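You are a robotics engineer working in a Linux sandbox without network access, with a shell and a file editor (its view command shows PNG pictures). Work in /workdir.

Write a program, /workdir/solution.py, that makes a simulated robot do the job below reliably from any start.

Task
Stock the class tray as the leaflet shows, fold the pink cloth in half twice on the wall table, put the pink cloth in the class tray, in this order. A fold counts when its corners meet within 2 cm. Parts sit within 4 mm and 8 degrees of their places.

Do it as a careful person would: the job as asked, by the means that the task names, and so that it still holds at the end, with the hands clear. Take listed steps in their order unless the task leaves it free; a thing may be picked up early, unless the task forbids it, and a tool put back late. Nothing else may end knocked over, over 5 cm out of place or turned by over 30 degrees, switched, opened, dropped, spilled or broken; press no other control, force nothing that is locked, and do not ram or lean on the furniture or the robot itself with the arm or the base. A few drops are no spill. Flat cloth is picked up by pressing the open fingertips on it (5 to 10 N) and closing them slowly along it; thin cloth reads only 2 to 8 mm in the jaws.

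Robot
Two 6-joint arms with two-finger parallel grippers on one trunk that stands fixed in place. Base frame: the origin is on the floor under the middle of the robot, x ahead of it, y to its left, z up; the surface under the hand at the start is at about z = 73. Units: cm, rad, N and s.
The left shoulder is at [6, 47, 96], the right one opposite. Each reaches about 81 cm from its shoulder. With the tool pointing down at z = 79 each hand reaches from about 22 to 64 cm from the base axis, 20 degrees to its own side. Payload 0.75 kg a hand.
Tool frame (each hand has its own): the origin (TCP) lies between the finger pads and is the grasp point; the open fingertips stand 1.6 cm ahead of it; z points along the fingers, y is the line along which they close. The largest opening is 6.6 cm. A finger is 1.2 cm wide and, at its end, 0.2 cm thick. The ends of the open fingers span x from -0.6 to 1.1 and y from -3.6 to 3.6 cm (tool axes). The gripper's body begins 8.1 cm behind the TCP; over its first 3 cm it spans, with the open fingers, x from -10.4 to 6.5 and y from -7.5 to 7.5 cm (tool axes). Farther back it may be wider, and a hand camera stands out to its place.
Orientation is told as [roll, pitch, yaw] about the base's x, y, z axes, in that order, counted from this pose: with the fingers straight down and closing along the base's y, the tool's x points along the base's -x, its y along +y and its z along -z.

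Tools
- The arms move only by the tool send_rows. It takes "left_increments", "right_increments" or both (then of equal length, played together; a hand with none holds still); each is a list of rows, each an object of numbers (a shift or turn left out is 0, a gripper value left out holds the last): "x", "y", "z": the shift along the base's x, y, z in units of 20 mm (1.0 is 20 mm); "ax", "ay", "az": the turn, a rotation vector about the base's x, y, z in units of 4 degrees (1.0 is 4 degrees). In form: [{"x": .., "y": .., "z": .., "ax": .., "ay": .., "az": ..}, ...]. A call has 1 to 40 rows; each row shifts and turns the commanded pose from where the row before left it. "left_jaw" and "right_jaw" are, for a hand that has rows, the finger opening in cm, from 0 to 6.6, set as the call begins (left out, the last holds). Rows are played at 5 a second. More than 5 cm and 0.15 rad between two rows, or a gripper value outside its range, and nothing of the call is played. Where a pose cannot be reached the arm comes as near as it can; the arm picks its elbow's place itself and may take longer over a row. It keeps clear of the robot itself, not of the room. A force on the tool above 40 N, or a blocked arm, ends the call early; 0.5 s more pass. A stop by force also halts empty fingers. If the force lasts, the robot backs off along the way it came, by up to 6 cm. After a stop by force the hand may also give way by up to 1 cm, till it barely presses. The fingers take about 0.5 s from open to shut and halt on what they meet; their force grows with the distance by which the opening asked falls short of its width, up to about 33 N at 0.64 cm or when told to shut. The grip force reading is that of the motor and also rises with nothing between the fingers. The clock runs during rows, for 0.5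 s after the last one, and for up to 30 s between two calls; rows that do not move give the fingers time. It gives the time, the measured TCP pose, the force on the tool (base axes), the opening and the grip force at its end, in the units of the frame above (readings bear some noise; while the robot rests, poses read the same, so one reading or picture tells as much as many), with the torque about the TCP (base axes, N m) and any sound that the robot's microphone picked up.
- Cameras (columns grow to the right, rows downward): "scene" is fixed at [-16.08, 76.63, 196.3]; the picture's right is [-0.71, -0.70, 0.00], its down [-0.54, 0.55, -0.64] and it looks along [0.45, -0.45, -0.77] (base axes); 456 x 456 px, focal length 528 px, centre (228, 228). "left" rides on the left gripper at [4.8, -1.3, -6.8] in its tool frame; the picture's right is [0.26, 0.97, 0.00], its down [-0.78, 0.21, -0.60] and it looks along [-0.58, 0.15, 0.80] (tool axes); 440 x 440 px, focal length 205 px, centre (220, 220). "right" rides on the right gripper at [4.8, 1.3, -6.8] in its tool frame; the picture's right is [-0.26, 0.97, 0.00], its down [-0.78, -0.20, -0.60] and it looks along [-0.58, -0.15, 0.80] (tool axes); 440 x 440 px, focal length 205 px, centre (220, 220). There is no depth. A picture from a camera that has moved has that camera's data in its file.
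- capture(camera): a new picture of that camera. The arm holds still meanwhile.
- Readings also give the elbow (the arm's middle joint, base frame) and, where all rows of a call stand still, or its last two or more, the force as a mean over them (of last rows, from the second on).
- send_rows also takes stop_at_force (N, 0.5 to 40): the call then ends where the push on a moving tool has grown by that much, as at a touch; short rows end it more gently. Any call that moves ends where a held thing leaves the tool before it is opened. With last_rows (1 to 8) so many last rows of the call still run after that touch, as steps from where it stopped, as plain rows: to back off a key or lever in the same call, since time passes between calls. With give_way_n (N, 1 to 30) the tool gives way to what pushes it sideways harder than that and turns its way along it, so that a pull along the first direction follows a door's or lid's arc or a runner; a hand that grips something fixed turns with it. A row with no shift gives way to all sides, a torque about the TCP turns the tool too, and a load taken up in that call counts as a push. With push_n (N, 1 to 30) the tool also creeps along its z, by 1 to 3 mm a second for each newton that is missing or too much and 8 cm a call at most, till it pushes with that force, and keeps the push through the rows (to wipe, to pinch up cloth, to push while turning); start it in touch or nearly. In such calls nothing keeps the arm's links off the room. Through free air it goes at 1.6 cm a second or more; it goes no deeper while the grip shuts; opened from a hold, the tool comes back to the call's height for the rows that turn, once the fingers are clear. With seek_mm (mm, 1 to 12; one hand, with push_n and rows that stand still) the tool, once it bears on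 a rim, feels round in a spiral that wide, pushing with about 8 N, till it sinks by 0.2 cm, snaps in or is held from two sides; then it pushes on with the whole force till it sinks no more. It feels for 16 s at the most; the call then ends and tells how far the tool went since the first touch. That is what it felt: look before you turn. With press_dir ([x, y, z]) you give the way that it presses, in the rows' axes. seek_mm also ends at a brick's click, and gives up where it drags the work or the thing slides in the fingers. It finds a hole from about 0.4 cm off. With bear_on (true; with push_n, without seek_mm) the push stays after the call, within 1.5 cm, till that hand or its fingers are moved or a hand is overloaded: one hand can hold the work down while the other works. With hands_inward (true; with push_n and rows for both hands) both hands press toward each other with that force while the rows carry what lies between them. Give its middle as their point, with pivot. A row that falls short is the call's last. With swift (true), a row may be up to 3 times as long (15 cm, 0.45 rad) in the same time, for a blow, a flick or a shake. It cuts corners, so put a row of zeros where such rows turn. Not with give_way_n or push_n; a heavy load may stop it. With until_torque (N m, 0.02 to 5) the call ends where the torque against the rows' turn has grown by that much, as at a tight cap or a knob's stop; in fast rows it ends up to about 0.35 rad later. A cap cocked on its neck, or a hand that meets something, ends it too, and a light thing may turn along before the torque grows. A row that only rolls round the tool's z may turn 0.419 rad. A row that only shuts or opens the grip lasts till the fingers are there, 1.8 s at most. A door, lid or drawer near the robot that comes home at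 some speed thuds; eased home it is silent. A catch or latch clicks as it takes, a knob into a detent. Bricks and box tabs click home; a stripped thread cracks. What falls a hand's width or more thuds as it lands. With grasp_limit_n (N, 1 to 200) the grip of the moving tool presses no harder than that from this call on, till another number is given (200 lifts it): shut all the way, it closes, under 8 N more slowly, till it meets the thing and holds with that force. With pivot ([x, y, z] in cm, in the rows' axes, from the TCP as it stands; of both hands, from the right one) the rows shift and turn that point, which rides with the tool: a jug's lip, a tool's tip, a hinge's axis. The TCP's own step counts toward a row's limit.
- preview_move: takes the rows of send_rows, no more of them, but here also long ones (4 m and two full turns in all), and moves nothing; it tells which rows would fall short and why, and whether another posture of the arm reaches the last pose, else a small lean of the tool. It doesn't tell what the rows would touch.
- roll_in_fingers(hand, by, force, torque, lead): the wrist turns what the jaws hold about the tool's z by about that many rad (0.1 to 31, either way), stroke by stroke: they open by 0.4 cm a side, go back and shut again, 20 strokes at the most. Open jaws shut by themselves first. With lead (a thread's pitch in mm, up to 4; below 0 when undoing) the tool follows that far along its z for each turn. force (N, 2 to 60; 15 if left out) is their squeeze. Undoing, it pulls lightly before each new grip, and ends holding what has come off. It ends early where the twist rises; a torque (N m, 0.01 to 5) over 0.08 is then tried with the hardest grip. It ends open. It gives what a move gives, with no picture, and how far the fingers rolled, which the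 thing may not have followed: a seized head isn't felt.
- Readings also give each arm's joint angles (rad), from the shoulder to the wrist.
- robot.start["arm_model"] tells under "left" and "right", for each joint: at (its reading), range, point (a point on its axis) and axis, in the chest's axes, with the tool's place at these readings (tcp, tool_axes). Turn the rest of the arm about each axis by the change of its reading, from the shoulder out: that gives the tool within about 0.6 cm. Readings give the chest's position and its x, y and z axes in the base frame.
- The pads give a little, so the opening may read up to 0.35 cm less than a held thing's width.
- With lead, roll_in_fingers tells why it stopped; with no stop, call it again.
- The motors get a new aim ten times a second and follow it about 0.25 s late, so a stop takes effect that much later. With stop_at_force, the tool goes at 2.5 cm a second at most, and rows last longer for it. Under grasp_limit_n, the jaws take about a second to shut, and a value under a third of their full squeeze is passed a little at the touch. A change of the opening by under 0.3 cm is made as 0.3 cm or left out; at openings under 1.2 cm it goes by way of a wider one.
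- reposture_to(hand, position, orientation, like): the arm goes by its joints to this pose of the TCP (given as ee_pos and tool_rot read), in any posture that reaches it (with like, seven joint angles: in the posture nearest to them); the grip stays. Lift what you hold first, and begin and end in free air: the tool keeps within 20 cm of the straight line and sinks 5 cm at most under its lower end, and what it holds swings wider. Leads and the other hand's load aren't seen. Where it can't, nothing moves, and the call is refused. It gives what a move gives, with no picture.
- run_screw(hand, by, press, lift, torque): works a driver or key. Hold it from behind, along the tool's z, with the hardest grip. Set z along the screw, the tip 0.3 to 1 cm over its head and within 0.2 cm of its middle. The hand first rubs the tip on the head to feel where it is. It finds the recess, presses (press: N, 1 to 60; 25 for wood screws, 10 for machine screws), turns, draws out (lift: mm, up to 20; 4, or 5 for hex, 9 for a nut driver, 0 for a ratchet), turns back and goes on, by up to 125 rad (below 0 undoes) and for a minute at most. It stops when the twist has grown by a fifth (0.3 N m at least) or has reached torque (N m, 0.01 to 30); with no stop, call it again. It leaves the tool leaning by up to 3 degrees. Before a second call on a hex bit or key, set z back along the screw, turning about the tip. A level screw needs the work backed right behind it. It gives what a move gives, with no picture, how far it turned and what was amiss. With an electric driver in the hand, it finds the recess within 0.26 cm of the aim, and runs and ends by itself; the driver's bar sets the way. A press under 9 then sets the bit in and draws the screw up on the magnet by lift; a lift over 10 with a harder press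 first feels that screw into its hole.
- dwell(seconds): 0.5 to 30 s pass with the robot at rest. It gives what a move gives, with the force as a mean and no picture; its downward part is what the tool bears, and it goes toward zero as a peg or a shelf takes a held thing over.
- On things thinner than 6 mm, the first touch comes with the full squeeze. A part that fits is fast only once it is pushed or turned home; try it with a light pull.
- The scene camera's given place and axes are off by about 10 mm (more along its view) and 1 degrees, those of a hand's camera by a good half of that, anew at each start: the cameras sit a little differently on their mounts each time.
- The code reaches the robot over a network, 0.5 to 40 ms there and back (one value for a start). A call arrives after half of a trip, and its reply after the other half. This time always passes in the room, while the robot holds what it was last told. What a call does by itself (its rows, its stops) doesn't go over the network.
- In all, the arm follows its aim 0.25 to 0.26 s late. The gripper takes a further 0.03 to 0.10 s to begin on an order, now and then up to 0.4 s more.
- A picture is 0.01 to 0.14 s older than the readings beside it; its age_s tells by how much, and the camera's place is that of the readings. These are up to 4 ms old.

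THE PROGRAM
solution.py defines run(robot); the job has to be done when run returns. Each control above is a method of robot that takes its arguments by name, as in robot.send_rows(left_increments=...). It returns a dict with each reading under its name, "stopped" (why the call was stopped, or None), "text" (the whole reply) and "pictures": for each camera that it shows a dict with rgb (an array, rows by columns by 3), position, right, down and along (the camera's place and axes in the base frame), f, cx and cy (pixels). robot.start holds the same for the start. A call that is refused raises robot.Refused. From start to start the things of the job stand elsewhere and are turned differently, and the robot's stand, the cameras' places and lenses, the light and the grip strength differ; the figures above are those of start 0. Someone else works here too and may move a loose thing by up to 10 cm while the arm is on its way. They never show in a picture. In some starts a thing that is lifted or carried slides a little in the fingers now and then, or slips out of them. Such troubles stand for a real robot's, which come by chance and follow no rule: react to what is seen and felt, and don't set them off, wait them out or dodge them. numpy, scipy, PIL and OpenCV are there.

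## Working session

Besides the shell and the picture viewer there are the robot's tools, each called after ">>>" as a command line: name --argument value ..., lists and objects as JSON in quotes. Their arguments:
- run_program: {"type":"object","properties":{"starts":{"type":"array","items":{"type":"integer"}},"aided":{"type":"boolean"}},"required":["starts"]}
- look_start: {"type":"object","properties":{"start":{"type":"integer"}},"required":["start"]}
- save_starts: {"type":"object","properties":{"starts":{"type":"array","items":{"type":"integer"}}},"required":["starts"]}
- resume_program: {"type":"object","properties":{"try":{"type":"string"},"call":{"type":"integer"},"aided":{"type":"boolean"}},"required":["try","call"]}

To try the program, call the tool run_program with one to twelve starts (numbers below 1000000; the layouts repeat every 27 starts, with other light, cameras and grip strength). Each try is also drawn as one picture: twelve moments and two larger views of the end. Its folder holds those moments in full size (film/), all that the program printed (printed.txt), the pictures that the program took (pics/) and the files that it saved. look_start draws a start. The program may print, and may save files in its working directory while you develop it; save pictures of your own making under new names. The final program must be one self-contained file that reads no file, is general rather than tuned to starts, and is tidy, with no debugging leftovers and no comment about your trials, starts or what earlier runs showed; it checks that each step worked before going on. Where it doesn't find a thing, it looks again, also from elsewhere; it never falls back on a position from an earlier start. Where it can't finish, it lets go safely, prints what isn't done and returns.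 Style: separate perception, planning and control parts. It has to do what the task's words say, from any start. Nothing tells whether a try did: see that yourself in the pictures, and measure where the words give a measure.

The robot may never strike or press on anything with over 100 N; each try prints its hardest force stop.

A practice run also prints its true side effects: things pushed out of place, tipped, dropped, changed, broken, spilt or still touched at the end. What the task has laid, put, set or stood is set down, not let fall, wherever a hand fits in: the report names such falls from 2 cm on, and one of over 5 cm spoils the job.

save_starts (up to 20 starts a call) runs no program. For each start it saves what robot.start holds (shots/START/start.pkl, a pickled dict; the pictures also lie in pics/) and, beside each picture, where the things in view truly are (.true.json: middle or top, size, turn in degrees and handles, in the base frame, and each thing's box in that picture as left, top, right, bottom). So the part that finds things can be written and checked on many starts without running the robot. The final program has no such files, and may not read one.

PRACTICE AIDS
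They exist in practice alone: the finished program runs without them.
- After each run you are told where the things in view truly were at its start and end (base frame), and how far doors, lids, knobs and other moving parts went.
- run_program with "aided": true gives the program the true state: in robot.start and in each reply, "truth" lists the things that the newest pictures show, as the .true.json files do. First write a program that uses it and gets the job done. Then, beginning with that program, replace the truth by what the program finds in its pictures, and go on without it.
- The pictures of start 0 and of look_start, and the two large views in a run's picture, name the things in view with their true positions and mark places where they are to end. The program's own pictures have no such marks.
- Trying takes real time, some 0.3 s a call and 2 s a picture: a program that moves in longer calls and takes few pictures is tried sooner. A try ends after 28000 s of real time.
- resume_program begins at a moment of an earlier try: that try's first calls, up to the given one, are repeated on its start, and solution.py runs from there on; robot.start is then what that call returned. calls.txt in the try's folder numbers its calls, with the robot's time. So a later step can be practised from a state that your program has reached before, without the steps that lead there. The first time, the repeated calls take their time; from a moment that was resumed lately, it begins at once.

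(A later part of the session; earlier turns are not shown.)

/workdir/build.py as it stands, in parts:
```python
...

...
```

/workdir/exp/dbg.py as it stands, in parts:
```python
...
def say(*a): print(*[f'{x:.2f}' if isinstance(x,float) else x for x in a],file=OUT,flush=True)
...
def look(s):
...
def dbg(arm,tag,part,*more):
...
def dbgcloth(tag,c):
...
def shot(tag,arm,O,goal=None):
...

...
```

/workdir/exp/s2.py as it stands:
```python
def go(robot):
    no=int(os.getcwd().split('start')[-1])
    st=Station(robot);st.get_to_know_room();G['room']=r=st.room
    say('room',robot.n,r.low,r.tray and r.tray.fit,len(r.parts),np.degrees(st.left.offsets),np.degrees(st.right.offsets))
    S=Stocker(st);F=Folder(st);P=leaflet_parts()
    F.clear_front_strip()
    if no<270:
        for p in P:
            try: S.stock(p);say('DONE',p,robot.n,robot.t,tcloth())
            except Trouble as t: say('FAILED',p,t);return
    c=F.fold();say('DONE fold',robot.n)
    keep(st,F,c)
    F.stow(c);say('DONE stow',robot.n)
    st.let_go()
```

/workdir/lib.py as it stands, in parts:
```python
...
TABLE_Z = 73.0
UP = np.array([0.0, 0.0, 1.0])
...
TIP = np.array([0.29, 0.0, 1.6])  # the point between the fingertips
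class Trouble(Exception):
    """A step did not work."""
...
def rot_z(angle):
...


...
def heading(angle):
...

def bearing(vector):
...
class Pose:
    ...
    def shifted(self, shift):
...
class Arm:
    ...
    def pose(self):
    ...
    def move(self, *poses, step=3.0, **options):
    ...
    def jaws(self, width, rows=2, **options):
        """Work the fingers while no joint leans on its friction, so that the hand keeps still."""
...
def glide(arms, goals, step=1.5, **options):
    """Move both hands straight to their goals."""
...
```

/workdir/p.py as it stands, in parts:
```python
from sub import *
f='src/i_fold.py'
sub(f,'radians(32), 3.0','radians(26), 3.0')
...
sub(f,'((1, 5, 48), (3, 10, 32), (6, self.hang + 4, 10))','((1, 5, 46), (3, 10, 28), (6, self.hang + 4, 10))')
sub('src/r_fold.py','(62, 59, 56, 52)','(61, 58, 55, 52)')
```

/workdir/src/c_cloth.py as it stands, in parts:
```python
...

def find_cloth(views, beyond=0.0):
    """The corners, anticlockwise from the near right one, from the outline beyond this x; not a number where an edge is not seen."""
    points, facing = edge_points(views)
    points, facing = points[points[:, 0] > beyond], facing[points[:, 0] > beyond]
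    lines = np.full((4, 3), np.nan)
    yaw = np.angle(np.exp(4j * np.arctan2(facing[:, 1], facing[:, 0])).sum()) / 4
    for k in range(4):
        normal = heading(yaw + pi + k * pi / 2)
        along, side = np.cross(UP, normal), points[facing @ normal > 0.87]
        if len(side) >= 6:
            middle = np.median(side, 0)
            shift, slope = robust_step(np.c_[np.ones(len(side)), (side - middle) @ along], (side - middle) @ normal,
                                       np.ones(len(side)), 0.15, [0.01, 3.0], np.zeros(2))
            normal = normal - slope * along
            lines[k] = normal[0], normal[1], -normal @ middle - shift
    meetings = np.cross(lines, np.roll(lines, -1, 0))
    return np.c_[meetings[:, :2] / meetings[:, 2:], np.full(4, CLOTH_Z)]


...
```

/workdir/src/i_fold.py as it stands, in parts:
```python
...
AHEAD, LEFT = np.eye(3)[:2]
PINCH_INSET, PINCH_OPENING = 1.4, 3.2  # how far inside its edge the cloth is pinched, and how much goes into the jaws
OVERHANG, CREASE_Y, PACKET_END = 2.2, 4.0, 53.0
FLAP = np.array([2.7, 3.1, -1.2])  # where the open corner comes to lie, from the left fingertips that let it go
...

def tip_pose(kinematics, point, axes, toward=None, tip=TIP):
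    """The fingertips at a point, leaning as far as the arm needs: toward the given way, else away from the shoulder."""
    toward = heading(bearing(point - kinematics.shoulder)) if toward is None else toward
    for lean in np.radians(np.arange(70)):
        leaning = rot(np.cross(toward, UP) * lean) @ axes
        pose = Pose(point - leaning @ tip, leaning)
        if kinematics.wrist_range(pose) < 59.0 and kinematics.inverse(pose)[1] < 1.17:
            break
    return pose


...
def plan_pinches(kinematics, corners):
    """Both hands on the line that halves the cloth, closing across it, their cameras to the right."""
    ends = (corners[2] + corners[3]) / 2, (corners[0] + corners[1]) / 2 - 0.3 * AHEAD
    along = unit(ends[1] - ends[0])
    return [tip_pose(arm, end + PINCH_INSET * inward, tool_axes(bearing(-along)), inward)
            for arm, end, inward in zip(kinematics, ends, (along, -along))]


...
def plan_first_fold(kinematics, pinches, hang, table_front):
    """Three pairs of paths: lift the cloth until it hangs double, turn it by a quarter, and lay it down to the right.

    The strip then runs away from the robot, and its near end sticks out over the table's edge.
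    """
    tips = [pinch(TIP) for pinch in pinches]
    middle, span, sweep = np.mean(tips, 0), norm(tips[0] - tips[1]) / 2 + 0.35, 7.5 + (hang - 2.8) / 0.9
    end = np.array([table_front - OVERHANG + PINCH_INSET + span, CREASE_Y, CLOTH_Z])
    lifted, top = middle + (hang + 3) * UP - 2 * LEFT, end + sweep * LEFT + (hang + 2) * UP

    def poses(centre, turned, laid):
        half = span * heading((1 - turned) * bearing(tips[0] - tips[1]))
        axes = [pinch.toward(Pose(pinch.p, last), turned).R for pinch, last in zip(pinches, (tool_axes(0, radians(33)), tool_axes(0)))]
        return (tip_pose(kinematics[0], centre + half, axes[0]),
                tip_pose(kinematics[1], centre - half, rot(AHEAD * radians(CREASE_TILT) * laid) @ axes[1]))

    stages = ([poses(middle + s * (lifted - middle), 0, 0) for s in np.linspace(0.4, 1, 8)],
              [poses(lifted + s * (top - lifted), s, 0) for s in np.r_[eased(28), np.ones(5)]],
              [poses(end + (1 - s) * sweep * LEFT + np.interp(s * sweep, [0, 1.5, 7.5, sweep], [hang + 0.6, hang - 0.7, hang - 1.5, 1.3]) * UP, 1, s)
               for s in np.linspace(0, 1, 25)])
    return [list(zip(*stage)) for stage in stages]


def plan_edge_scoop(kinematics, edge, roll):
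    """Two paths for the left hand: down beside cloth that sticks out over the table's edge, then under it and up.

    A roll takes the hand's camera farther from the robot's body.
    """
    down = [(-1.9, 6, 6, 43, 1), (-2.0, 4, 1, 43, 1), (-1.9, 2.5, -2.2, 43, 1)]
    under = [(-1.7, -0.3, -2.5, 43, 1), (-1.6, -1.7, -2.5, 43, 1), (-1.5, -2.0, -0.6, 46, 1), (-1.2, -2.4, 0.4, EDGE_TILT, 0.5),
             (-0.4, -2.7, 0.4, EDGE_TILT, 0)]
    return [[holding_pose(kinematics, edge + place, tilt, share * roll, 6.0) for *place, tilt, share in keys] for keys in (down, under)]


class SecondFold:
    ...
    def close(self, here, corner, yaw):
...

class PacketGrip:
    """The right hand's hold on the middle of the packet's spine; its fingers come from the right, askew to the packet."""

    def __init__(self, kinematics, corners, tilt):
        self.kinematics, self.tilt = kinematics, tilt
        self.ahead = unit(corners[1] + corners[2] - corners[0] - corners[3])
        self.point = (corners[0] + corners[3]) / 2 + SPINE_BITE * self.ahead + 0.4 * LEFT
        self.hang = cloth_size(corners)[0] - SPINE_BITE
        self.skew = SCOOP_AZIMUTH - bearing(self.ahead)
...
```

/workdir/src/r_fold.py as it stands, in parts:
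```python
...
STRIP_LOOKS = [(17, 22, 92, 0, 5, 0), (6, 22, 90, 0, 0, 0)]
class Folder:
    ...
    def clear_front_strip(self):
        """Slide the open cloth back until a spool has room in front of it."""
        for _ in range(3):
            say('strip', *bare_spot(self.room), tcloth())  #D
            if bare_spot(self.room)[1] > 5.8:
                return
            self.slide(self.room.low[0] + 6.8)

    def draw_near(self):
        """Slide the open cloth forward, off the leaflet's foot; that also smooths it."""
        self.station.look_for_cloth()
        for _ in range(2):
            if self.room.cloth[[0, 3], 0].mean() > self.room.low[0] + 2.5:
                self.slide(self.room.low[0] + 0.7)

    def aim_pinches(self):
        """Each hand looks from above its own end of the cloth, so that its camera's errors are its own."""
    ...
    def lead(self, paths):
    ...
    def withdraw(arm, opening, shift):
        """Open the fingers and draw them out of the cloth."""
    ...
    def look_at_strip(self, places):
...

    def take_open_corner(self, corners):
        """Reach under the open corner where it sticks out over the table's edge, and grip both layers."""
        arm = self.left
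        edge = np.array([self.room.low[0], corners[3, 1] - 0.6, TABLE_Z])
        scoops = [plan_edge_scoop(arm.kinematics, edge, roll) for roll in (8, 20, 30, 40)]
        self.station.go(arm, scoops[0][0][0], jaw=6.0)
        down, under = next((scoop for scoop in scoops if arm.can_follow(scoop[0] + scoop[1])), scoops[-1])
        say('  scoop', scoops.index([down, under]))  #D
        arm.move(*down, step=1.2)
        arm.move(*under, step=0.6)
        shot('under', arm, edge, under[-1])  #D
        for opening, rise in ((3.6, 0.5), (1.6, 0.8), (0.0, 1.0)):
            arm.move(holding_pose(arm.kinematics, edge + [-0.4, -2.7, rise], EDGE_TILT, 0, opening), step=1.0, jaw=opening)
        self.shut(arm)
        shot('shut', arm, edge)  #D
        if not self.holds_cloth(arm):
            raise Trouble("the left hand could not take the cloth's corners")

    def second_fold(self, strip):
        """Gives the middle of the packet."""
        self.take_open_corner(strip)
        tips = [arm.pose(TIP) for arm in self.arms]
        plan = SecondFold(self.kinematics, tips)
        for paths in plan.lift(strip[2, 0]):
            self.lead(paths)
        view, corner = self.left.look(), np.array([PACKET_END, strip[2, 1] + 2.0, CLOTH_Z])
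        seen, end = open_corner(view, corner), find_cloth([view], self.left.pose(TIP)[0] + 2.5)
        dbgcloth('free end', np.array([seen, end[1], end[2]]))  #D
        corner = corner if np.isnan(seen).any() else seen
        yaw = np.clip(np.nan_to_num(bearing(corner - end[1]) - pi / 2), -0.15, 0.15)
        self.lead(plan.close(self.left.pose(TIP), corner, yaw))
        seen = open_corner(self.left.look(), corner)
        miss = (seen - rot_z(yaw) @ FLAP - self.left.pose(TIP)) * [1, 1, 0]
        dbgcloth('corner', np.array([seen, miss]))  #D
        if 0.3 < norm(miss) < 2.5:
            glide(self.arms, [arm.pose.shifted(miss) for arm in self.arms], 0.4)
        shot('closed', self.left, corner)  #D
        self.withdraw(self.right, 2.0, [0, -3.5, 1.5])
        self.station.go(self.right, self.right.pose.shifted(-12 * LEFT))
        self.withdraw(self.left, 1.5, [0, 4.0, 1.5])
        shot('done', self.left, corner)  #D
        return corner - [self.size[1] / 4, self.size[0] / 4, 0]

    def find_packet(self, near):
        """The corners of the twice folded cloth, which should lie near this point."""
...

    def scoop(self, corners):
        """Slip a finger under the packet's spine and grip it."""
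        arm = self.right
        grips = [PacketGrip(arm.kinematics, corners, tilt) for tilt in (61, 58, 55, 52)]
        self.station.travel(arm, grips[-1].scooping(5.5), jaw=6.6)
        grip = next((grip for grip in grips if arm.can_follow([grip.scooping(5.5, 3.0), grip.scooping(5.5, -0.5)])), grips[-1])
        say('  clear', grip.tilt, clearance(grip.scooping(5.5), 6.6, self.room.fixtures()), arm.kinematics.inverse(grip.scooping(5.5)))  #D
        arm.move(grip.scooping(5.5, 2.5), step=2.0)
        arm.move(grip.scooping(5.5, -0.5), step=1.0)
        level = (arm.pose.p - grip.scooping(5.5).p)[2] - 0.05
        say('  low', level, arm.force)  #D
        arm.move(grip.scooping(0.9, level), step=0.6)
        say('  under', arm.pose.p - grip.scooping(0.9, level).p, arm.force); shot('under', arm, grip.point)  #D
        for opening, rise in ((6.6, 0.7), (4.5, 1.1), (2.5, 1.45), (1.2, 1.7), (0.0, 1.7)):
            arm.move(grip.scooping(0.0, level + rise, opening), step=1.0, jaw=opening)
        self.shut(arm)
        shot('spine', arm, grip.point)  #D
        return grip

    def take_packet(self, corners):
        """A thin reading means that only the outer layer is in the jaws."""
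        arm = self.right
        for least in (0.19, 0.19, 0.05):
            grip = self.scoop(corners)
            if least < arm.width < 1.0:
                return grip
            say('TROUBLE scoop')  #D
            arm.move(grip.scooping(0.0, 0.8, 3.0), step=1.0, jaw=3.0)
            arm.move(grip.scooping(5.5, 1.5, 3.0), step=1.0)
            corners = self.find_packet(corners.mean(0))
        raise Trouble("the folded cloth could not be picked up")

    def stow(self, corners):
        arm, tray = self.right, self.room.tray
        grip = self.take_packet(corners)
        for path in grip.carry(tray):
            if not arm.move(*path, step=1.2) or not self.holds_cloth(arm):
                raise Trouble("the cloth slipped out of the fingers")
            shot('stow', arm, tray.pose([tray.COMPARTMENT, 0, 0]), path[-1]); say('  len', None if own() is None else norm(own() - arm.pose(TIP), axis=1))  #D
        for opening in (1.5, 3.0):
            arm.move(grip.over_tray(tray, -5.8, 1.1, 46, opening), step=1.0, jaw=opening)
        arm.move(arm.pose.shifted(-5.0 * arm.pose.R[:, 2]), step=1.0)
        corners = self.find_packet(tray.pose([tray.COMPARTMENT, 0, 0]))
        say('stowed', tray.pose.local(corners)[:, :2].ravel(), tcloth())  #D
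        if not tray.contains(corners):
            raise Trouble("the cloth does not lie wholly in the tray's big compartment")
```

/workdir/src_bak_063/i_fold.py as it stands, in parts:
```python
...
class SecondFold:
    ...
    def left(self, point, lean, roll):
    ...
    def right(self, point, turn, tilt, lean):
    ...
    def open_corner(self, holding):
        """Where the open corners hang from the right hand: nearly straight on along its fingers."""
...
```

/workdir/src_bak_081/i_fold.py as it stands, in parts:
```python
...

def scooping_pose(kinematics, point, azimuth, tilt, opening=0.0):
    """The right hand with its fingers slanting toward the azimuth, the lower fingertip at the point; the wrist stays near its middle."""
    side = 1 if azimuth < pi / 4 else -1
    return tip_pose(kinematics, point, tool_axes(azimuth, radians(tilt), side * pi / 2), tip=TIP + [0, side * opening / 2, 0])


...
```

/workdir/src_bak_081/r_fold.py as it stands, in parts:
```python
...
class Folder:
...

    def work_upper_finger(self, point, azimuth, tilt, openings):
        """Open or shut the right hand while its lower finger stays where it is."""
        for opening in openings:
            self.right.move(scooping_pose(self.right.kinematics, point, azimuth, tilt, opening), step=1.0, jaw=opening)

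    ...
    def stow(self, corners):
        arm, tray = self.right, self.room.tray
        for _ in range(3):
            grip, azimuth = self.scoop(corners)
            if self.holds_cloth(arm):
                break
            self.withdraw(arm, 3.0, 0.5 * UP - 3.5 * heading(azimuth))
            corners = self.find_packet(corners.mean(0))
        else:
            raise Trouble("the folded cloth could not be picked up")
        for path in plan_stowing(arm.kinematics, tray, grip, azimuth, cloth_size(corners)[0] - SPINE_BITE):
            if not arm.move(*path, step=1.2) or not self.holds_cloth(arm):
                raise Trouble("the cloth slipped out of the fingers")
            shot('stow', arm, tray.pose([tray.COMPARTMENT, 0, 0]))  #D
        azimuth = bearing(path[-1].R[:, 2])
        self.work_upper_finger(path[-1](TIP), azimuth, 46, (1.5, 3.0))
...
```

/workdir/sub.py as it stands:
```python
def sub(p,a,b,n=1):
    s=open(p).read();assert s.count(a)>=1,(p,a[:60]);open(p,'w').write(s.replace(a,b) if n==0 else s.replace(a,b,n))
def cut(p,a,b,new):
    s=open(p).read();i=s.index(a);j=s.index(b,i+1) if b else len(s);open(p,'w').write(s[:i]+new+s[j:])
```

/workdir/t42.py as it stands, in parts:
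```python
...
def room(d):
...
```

```bash
cd /workdir && cp -r src src_bak_083 && cat > e1.py <<'EOF'
from sub import *
old=open('src_bak_081/i_fold.py').read();oldr=open('src_bak_081/r_fold.py').read()
f='src/i_fold.py'
cut(f,'class PacketGrip','',old[old.index('def scooping_pose'):])
cut(f,'OVERHANG, CREASE_Y','\n\n\ndef tip_pose','''OVERHANG, CREASE_Y, CREASE_YAW, PACKET_END = 2.0, 3.2, radians(3), 53.0
EDGE_BITE = 2.0  # how far inside the strip's near end the left hand grips it
FLAP = np.array([2.55, 3.3, -1.2])  # where the open corner comes to lie, from the left fingertips that let it go
CREASE_TILT, EDGE_TILT, SCOOP_TILT = 40, 50, 52
SCOOP_DEPTH, SPINE_BITE = 2.2, 3.1  # how far a finger slides under the packet on the table, and once it has risen''')
sub(f," / 2 - 0.3 * AHEAD\n"," / 2\n")
sub(f,"table_front - OVERHANG + PINCH_INSET + span","table_front - OVERHANG - 0.2 + PINCH_INSET + span")
sub(f,"heading((1 - turned) * bearing(tips[0] - tips[1]))","heading((1 - turned) * bearing(tips[0] - tips[1]) + turned * CREASE_YAW)")
sub(f,"def plan_edge_scoop(kinematics, edge, roll):","def plan_edge_scoop(kinematics, edge, inward, roll):")
sub(f,"""(-1.5, -2.0, -0.6, 46, 1), (-1.2, -2.4, 0.4, EDGE_TILT, 0.5),
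             (-0.4, -2.7, 0.4, EDGE_TILT, 0)]""","""(-1.4, -2.0, -0.6, 46, 1), (-1.0, -2.4, 0.4, EDGE_TILT, 0.5),
             (inward, -2.7, 0.4, EDGE_TILT, 0)]""")
f='src/r_fold.py'
cut(f,'        for _ in range(3):\n            missing','    def take_open_corner','''        for _ in range(3):
            missing = OVERHANG - self.overhang(corners)
            say('  missing', missing)  #D
            if not missing > 0.5:
                break
            self.right.move(self.right.pose.shifted(-min(missing, 2.0) * AHEAD), step=0.5)
            corners = self.look_at_strip(STRIP_LOOKS[::-1])
        return corners

    def overhang(self, strip):
        """How far the open corner sticks out over the table's edge, judged from both ends of the strip."""
        return self.room.low[0] - np.nanmean([strip[3, 0], strip[2, 0] - self.size[1]])

''')
sub(f,"""        edge = np.array([self.room.low[0], corners[3, 1] - 0.6, TABLE_Z])
        scoops = [plan_edge_scoop(arm.kinematics, edge, roll)""","""        edge, inward = np.array([self.room.low[0], corners[3, 1] - 0.6, TABLE_Z]), EDGE_BITE - self.overhang(corners)
        scoops = [plan_edge_scoop(arm.kinematics, edge, inward, roll)""")
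sub(f,"edge + [-0.4, -2.7, rise]","edge + [inward, -2.7, rise]")
sub(f,"shot('shut', arm, edge)  #D","shot('shut', arm, edge); self.right.look(); dbg(None, '', None)  #D")
cut(f,"        self.lead(plan.close(","        shot('closed'","""        self.lead(plan.close(self.left.pose(TIP), corner - 1.2 * AHEAD, yaw))
        for _ in range(3):
            seen = open_corner(self.left.look(), corner)
            corner = corner if np.isnan(seen).any() else seen
            miss = (corner - rot_z(yaw) @ FLAP - self.left.pose(TIP)) * [1, 1, 0]
            dbgcloth('corner', np.array([seen, miss]))  #D
            if norm(miss) < 0.3:
                break
            glide(self.arms, [arm.pose.shifted(0.85 * miss) for arm in self.arms], 0.4)
""")
sub(f,"shot('closed', self.left, corner)  #D","shot('closed', self.left, corner); self.right.look(); dbg(None, '', None)  #D")
t=oldr[oldr.index('    def work_upper_finger'):]
a=t.index('    def stow');b=t.index('        for path in plan_stowing')
t=t[:a]+'''    def take_packet(self, corners):
        """Gives the place and the azimuth of the grip; a thin reading means that only the outer layer is in the jaws."""
        arm = self.right
        for least in (0.19, 0.19, 0.05, 0.05):
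            grip, azimuth = self.scoop(corners)
            if least < arm.width < 1.0:
                return grip, azimuth
            say('TROUBLE scoop')  #D
            self.work_upper_finger(grip + 0.8 * UP, azimuth, SCOOP_TILT, [3.0])
            self.withdraw(arm, 3.0, 0.7 * UP - 5.0 * heading(azimuth))
            corners = self.find_packet(corners.mean(0))
        raise Trouble("the folded cloth could not be picked up")

    def stow(self, corners):
        arm, tray = self.right, self.room.tray
        grip, azimuth = self.take_packet(corners)
'''+t[b:]
cut(f,'    def scoop(self','',t)
EOF
python e1.py && python build.py exp/dbg.py exp/s2.py && sed -n '/def look_at_strip/,/def find_packet/p' src/r_fold.py | head -30; python t34.py | cut -c1-150 | head -30
```

```text
    def look_at_strip(self, places):
        front = self.room.low[0]
        views = []
        for place in places:
            self.station.go(self.left, look_pose(self.left, front + place[0], *place[1:]), jaw=6.6)
            views.append(self.left.look())
        dbgcloth('strip', find_cloth(views))  #D
        return find_cloth(views)

    def first_fold(self):
        """Halve the cloth and draw its near end over the table's edge; the right hand keeps its hold. Gives the strip's corners."""
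        front = self.room.low[0]
        for paths in plan_first_fold(self.kinematics, self.pinch(), self.hang, front):
            self.lead(paths)
            shot('f1', self.left, (self.left.pose(TIP) + self.right.pose(TIP)) / 2)  #D
        self.withdraw(self.left, 2.5, -3 * self.left.pose.R[:, 2])
        corners = self.look_at_strip(STRIP_LOOKS)
        for _ in range(3):
            missing = OVERHANG - self.overhang(corners)
            say('  missing', missing)  #D
            if not missing > 0.5:
                break
            self.right.move(self.right.pose.shifted(-min(missing, 2.0) * AHEAD), step=0.5)
            corners = self.look_at_strip(STRIP_LOOKS[::-1])
        return corners

    def overhang(self, strip):
        """How far the open corner sticks out over the table's edge, judged from both ends of the strip."""
        return self.room.low[0] - np.nanmean([strip[3, 0], strip[2, 0] - self.size[1]])

0 xf 32.2 ty 5.0 cloth [49.   2.8] yaw -1 rim [ 36.5 -17.3  71.5 -19.2]
1 xf 32.2 ty 5.0 cloth [51.6  3.6] yaw 3 rim [ 40.4 -20.   75.4 -18.7] board [52.2, 39.5] -90.0
2 xf 32.2 ty 10.0 cloth [48.7  8.3] yaw -3 rim [ 38.9 -14.1  73.9 -12.2]
3 xf 27.4 ty 5.0 cloth [45.4  3.8] yaw 6 rim [ 34.4 -20.1  69.4 -20.1] board [46.7, 38.9] -90.0
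4 xf 32.2 ty 5.0 cloth [48.2  7.9] yaw -1 rim [ 37.4 -18.7  72.4 -18. ]
5 cloth [46.6 11.3] yaw 0 rim [ 39.9 -14.8  74.9 -12.9] board [52.2, 44.5] -90.0
6 xf 27.2 ty 0.0 cloth [45.6  1.4] yaw -0 rim [ 35.5 -25.5  70.3 -21.9] board [47.2, 34.5] -90.0
7 xf 27.4 ty 10.0 cloth [42.4 10.3] yaw 1 rim [ 37.2 -14.9  72.2 -15.6] board [47.2, 44.5] -90.0
8 xf 27.2 ty 0.0 cloth [44.6 -2.9] yaw 3 rim [ 33.5 -23.2  68.5 -21.9] board [47.2, 34.5] -90.0
9 xf 32.4 ty 5.0 cloth [46.5  1.1] yaw -1 rim [ 37.8 -18.1  72.8 -17.4] board [52.2, 39.5] -90.0
10 cloth [50.5 -5.7] yaw -6 rim [ 39.5 -27.9  74.5 -27.9]
11 xf 27.4 ty 10.0 cloth [44.2  8.6] yaw 5 rim [ 32.2 -14.7  67.2 -15.4]
12 xf 27.2 ty 0.0 cloth [43.4 -0.2] yaw -1 rim [ 29.9 -25.3  64.9 -22.9] board [47.2, 34.5] -90.0
13 xf 27.2 ty 0.0 cloth [42.8 -2.9] yaw -1 rim [ 32.9 -22.6  67.9 -24.5] board [47.2, 34.5] -90.0
14 xf 32.2 ty 5.0 cloth [50.6  6.5] yaw -0 rim [ 36.5 -17.4  71.5 -17.4] board [52.2, 39.5] -90.0
15 cloth [49.6  2.7] yaw 6 rim [ 36.8 -18.2  71.8 -17.5] board [52.2, 39.5] -90.0
16 cloth [50.6  6.5] yaw -0 rim [ 36.1 -20.6  70.9 -17. ] board [52.2, 39.5] -90.0
17 xf 32.4 ty 5.0 cloth [49.   1.7] yaw 5 rim [ 36.3 -18.4  71.3 -16.5] board [52.2, 39.5] -90.0
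18 xf 32.4 ty 5.0 cloth [48.1  2.9] yaw -3 rim [ 35.  -18.   70.  -18.7] board [52.2, 39.5] -90.0
19 xf 27.2 ty 10.0 cloth [41.9 11.3] yaw -2 rim [ 35.9 -15.6  70.9 -14.9] board [47.2, 44.5] -90.0
20 cloth [48.6 -1.7] yaw -9 rim [ 36.3 -22.4  71.3 -24.3]
21 xf 27.2 ty 0.0 cloth [44.1  4. ] yaw 6 rim [ 30.  -22.7  65.  -24.6]
22 xf 27.4 ty 10.0 cloth [45.2  8.8] yaw -0 rim [ 37.9 -11.4  72.7 -14.4]
23 xf 32.4 ty 15.0 cloth [51.  11.4] yaw -1 rim [38.4 -8.9 73.4 -9.6] board [52.9, 49.6] -91.0
24 xf 32.2 ty 5.0 cloth [50.6  6.5] yaw -0 rim [ 43.3 -15.9  78.1 -18.9]
25 xf 27.2 ty -5.0 cloth [45.6 -3.6] yaw -0 rim [ 39.5 -25.9  74.1 -30.8] board [47.2, 29.5] -90.0
26 xf 32.4 ty 5.0 cloth [46.6  1.1] yaw 1 rim [ 43.1 -16.5  77.9 -19.5] board [52.2, 39.5] -90.0
```

```bash
cd /workdir && cat > e2.py <<'EOF'
from sub import *
f='src/c_cloth.py'
sub(f,'''def find_cloth(views, beyond=0.0):
    """The corners, anticlockwise from the near right one, from the outline beyond this x; not a number where an edge is not seen."""''','''def find_cloth(views, beyond=0.0, depth=np.nan):
    """The corners, anticlockwise from the near right one, from the outline beyond this x; not a number where an edge is not seen.

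    The cloth's depth, if given, stands in for its near edge.
    """''')
sub(f,"    meetings = np.cross(","    if np.isnan(lines[0, 0]):\n        lines[0] = -lines[2] - [0, 0, depth]\n    meetings = np.cross(")
f='src/r_fold.py'
sub(f,"""        dbgcloth('strip', find_cloth(views))  #D
        return find_cloth(views)""","""        dbgcloth('strip', find_cloth(views, depth=self.size[1]))  #D
        return find_cloth(views, depth=self.size[1])""")
EOF
python e2.py && python build.py exp/dbg.py exp/s2.py
```

```text
(no output)
```

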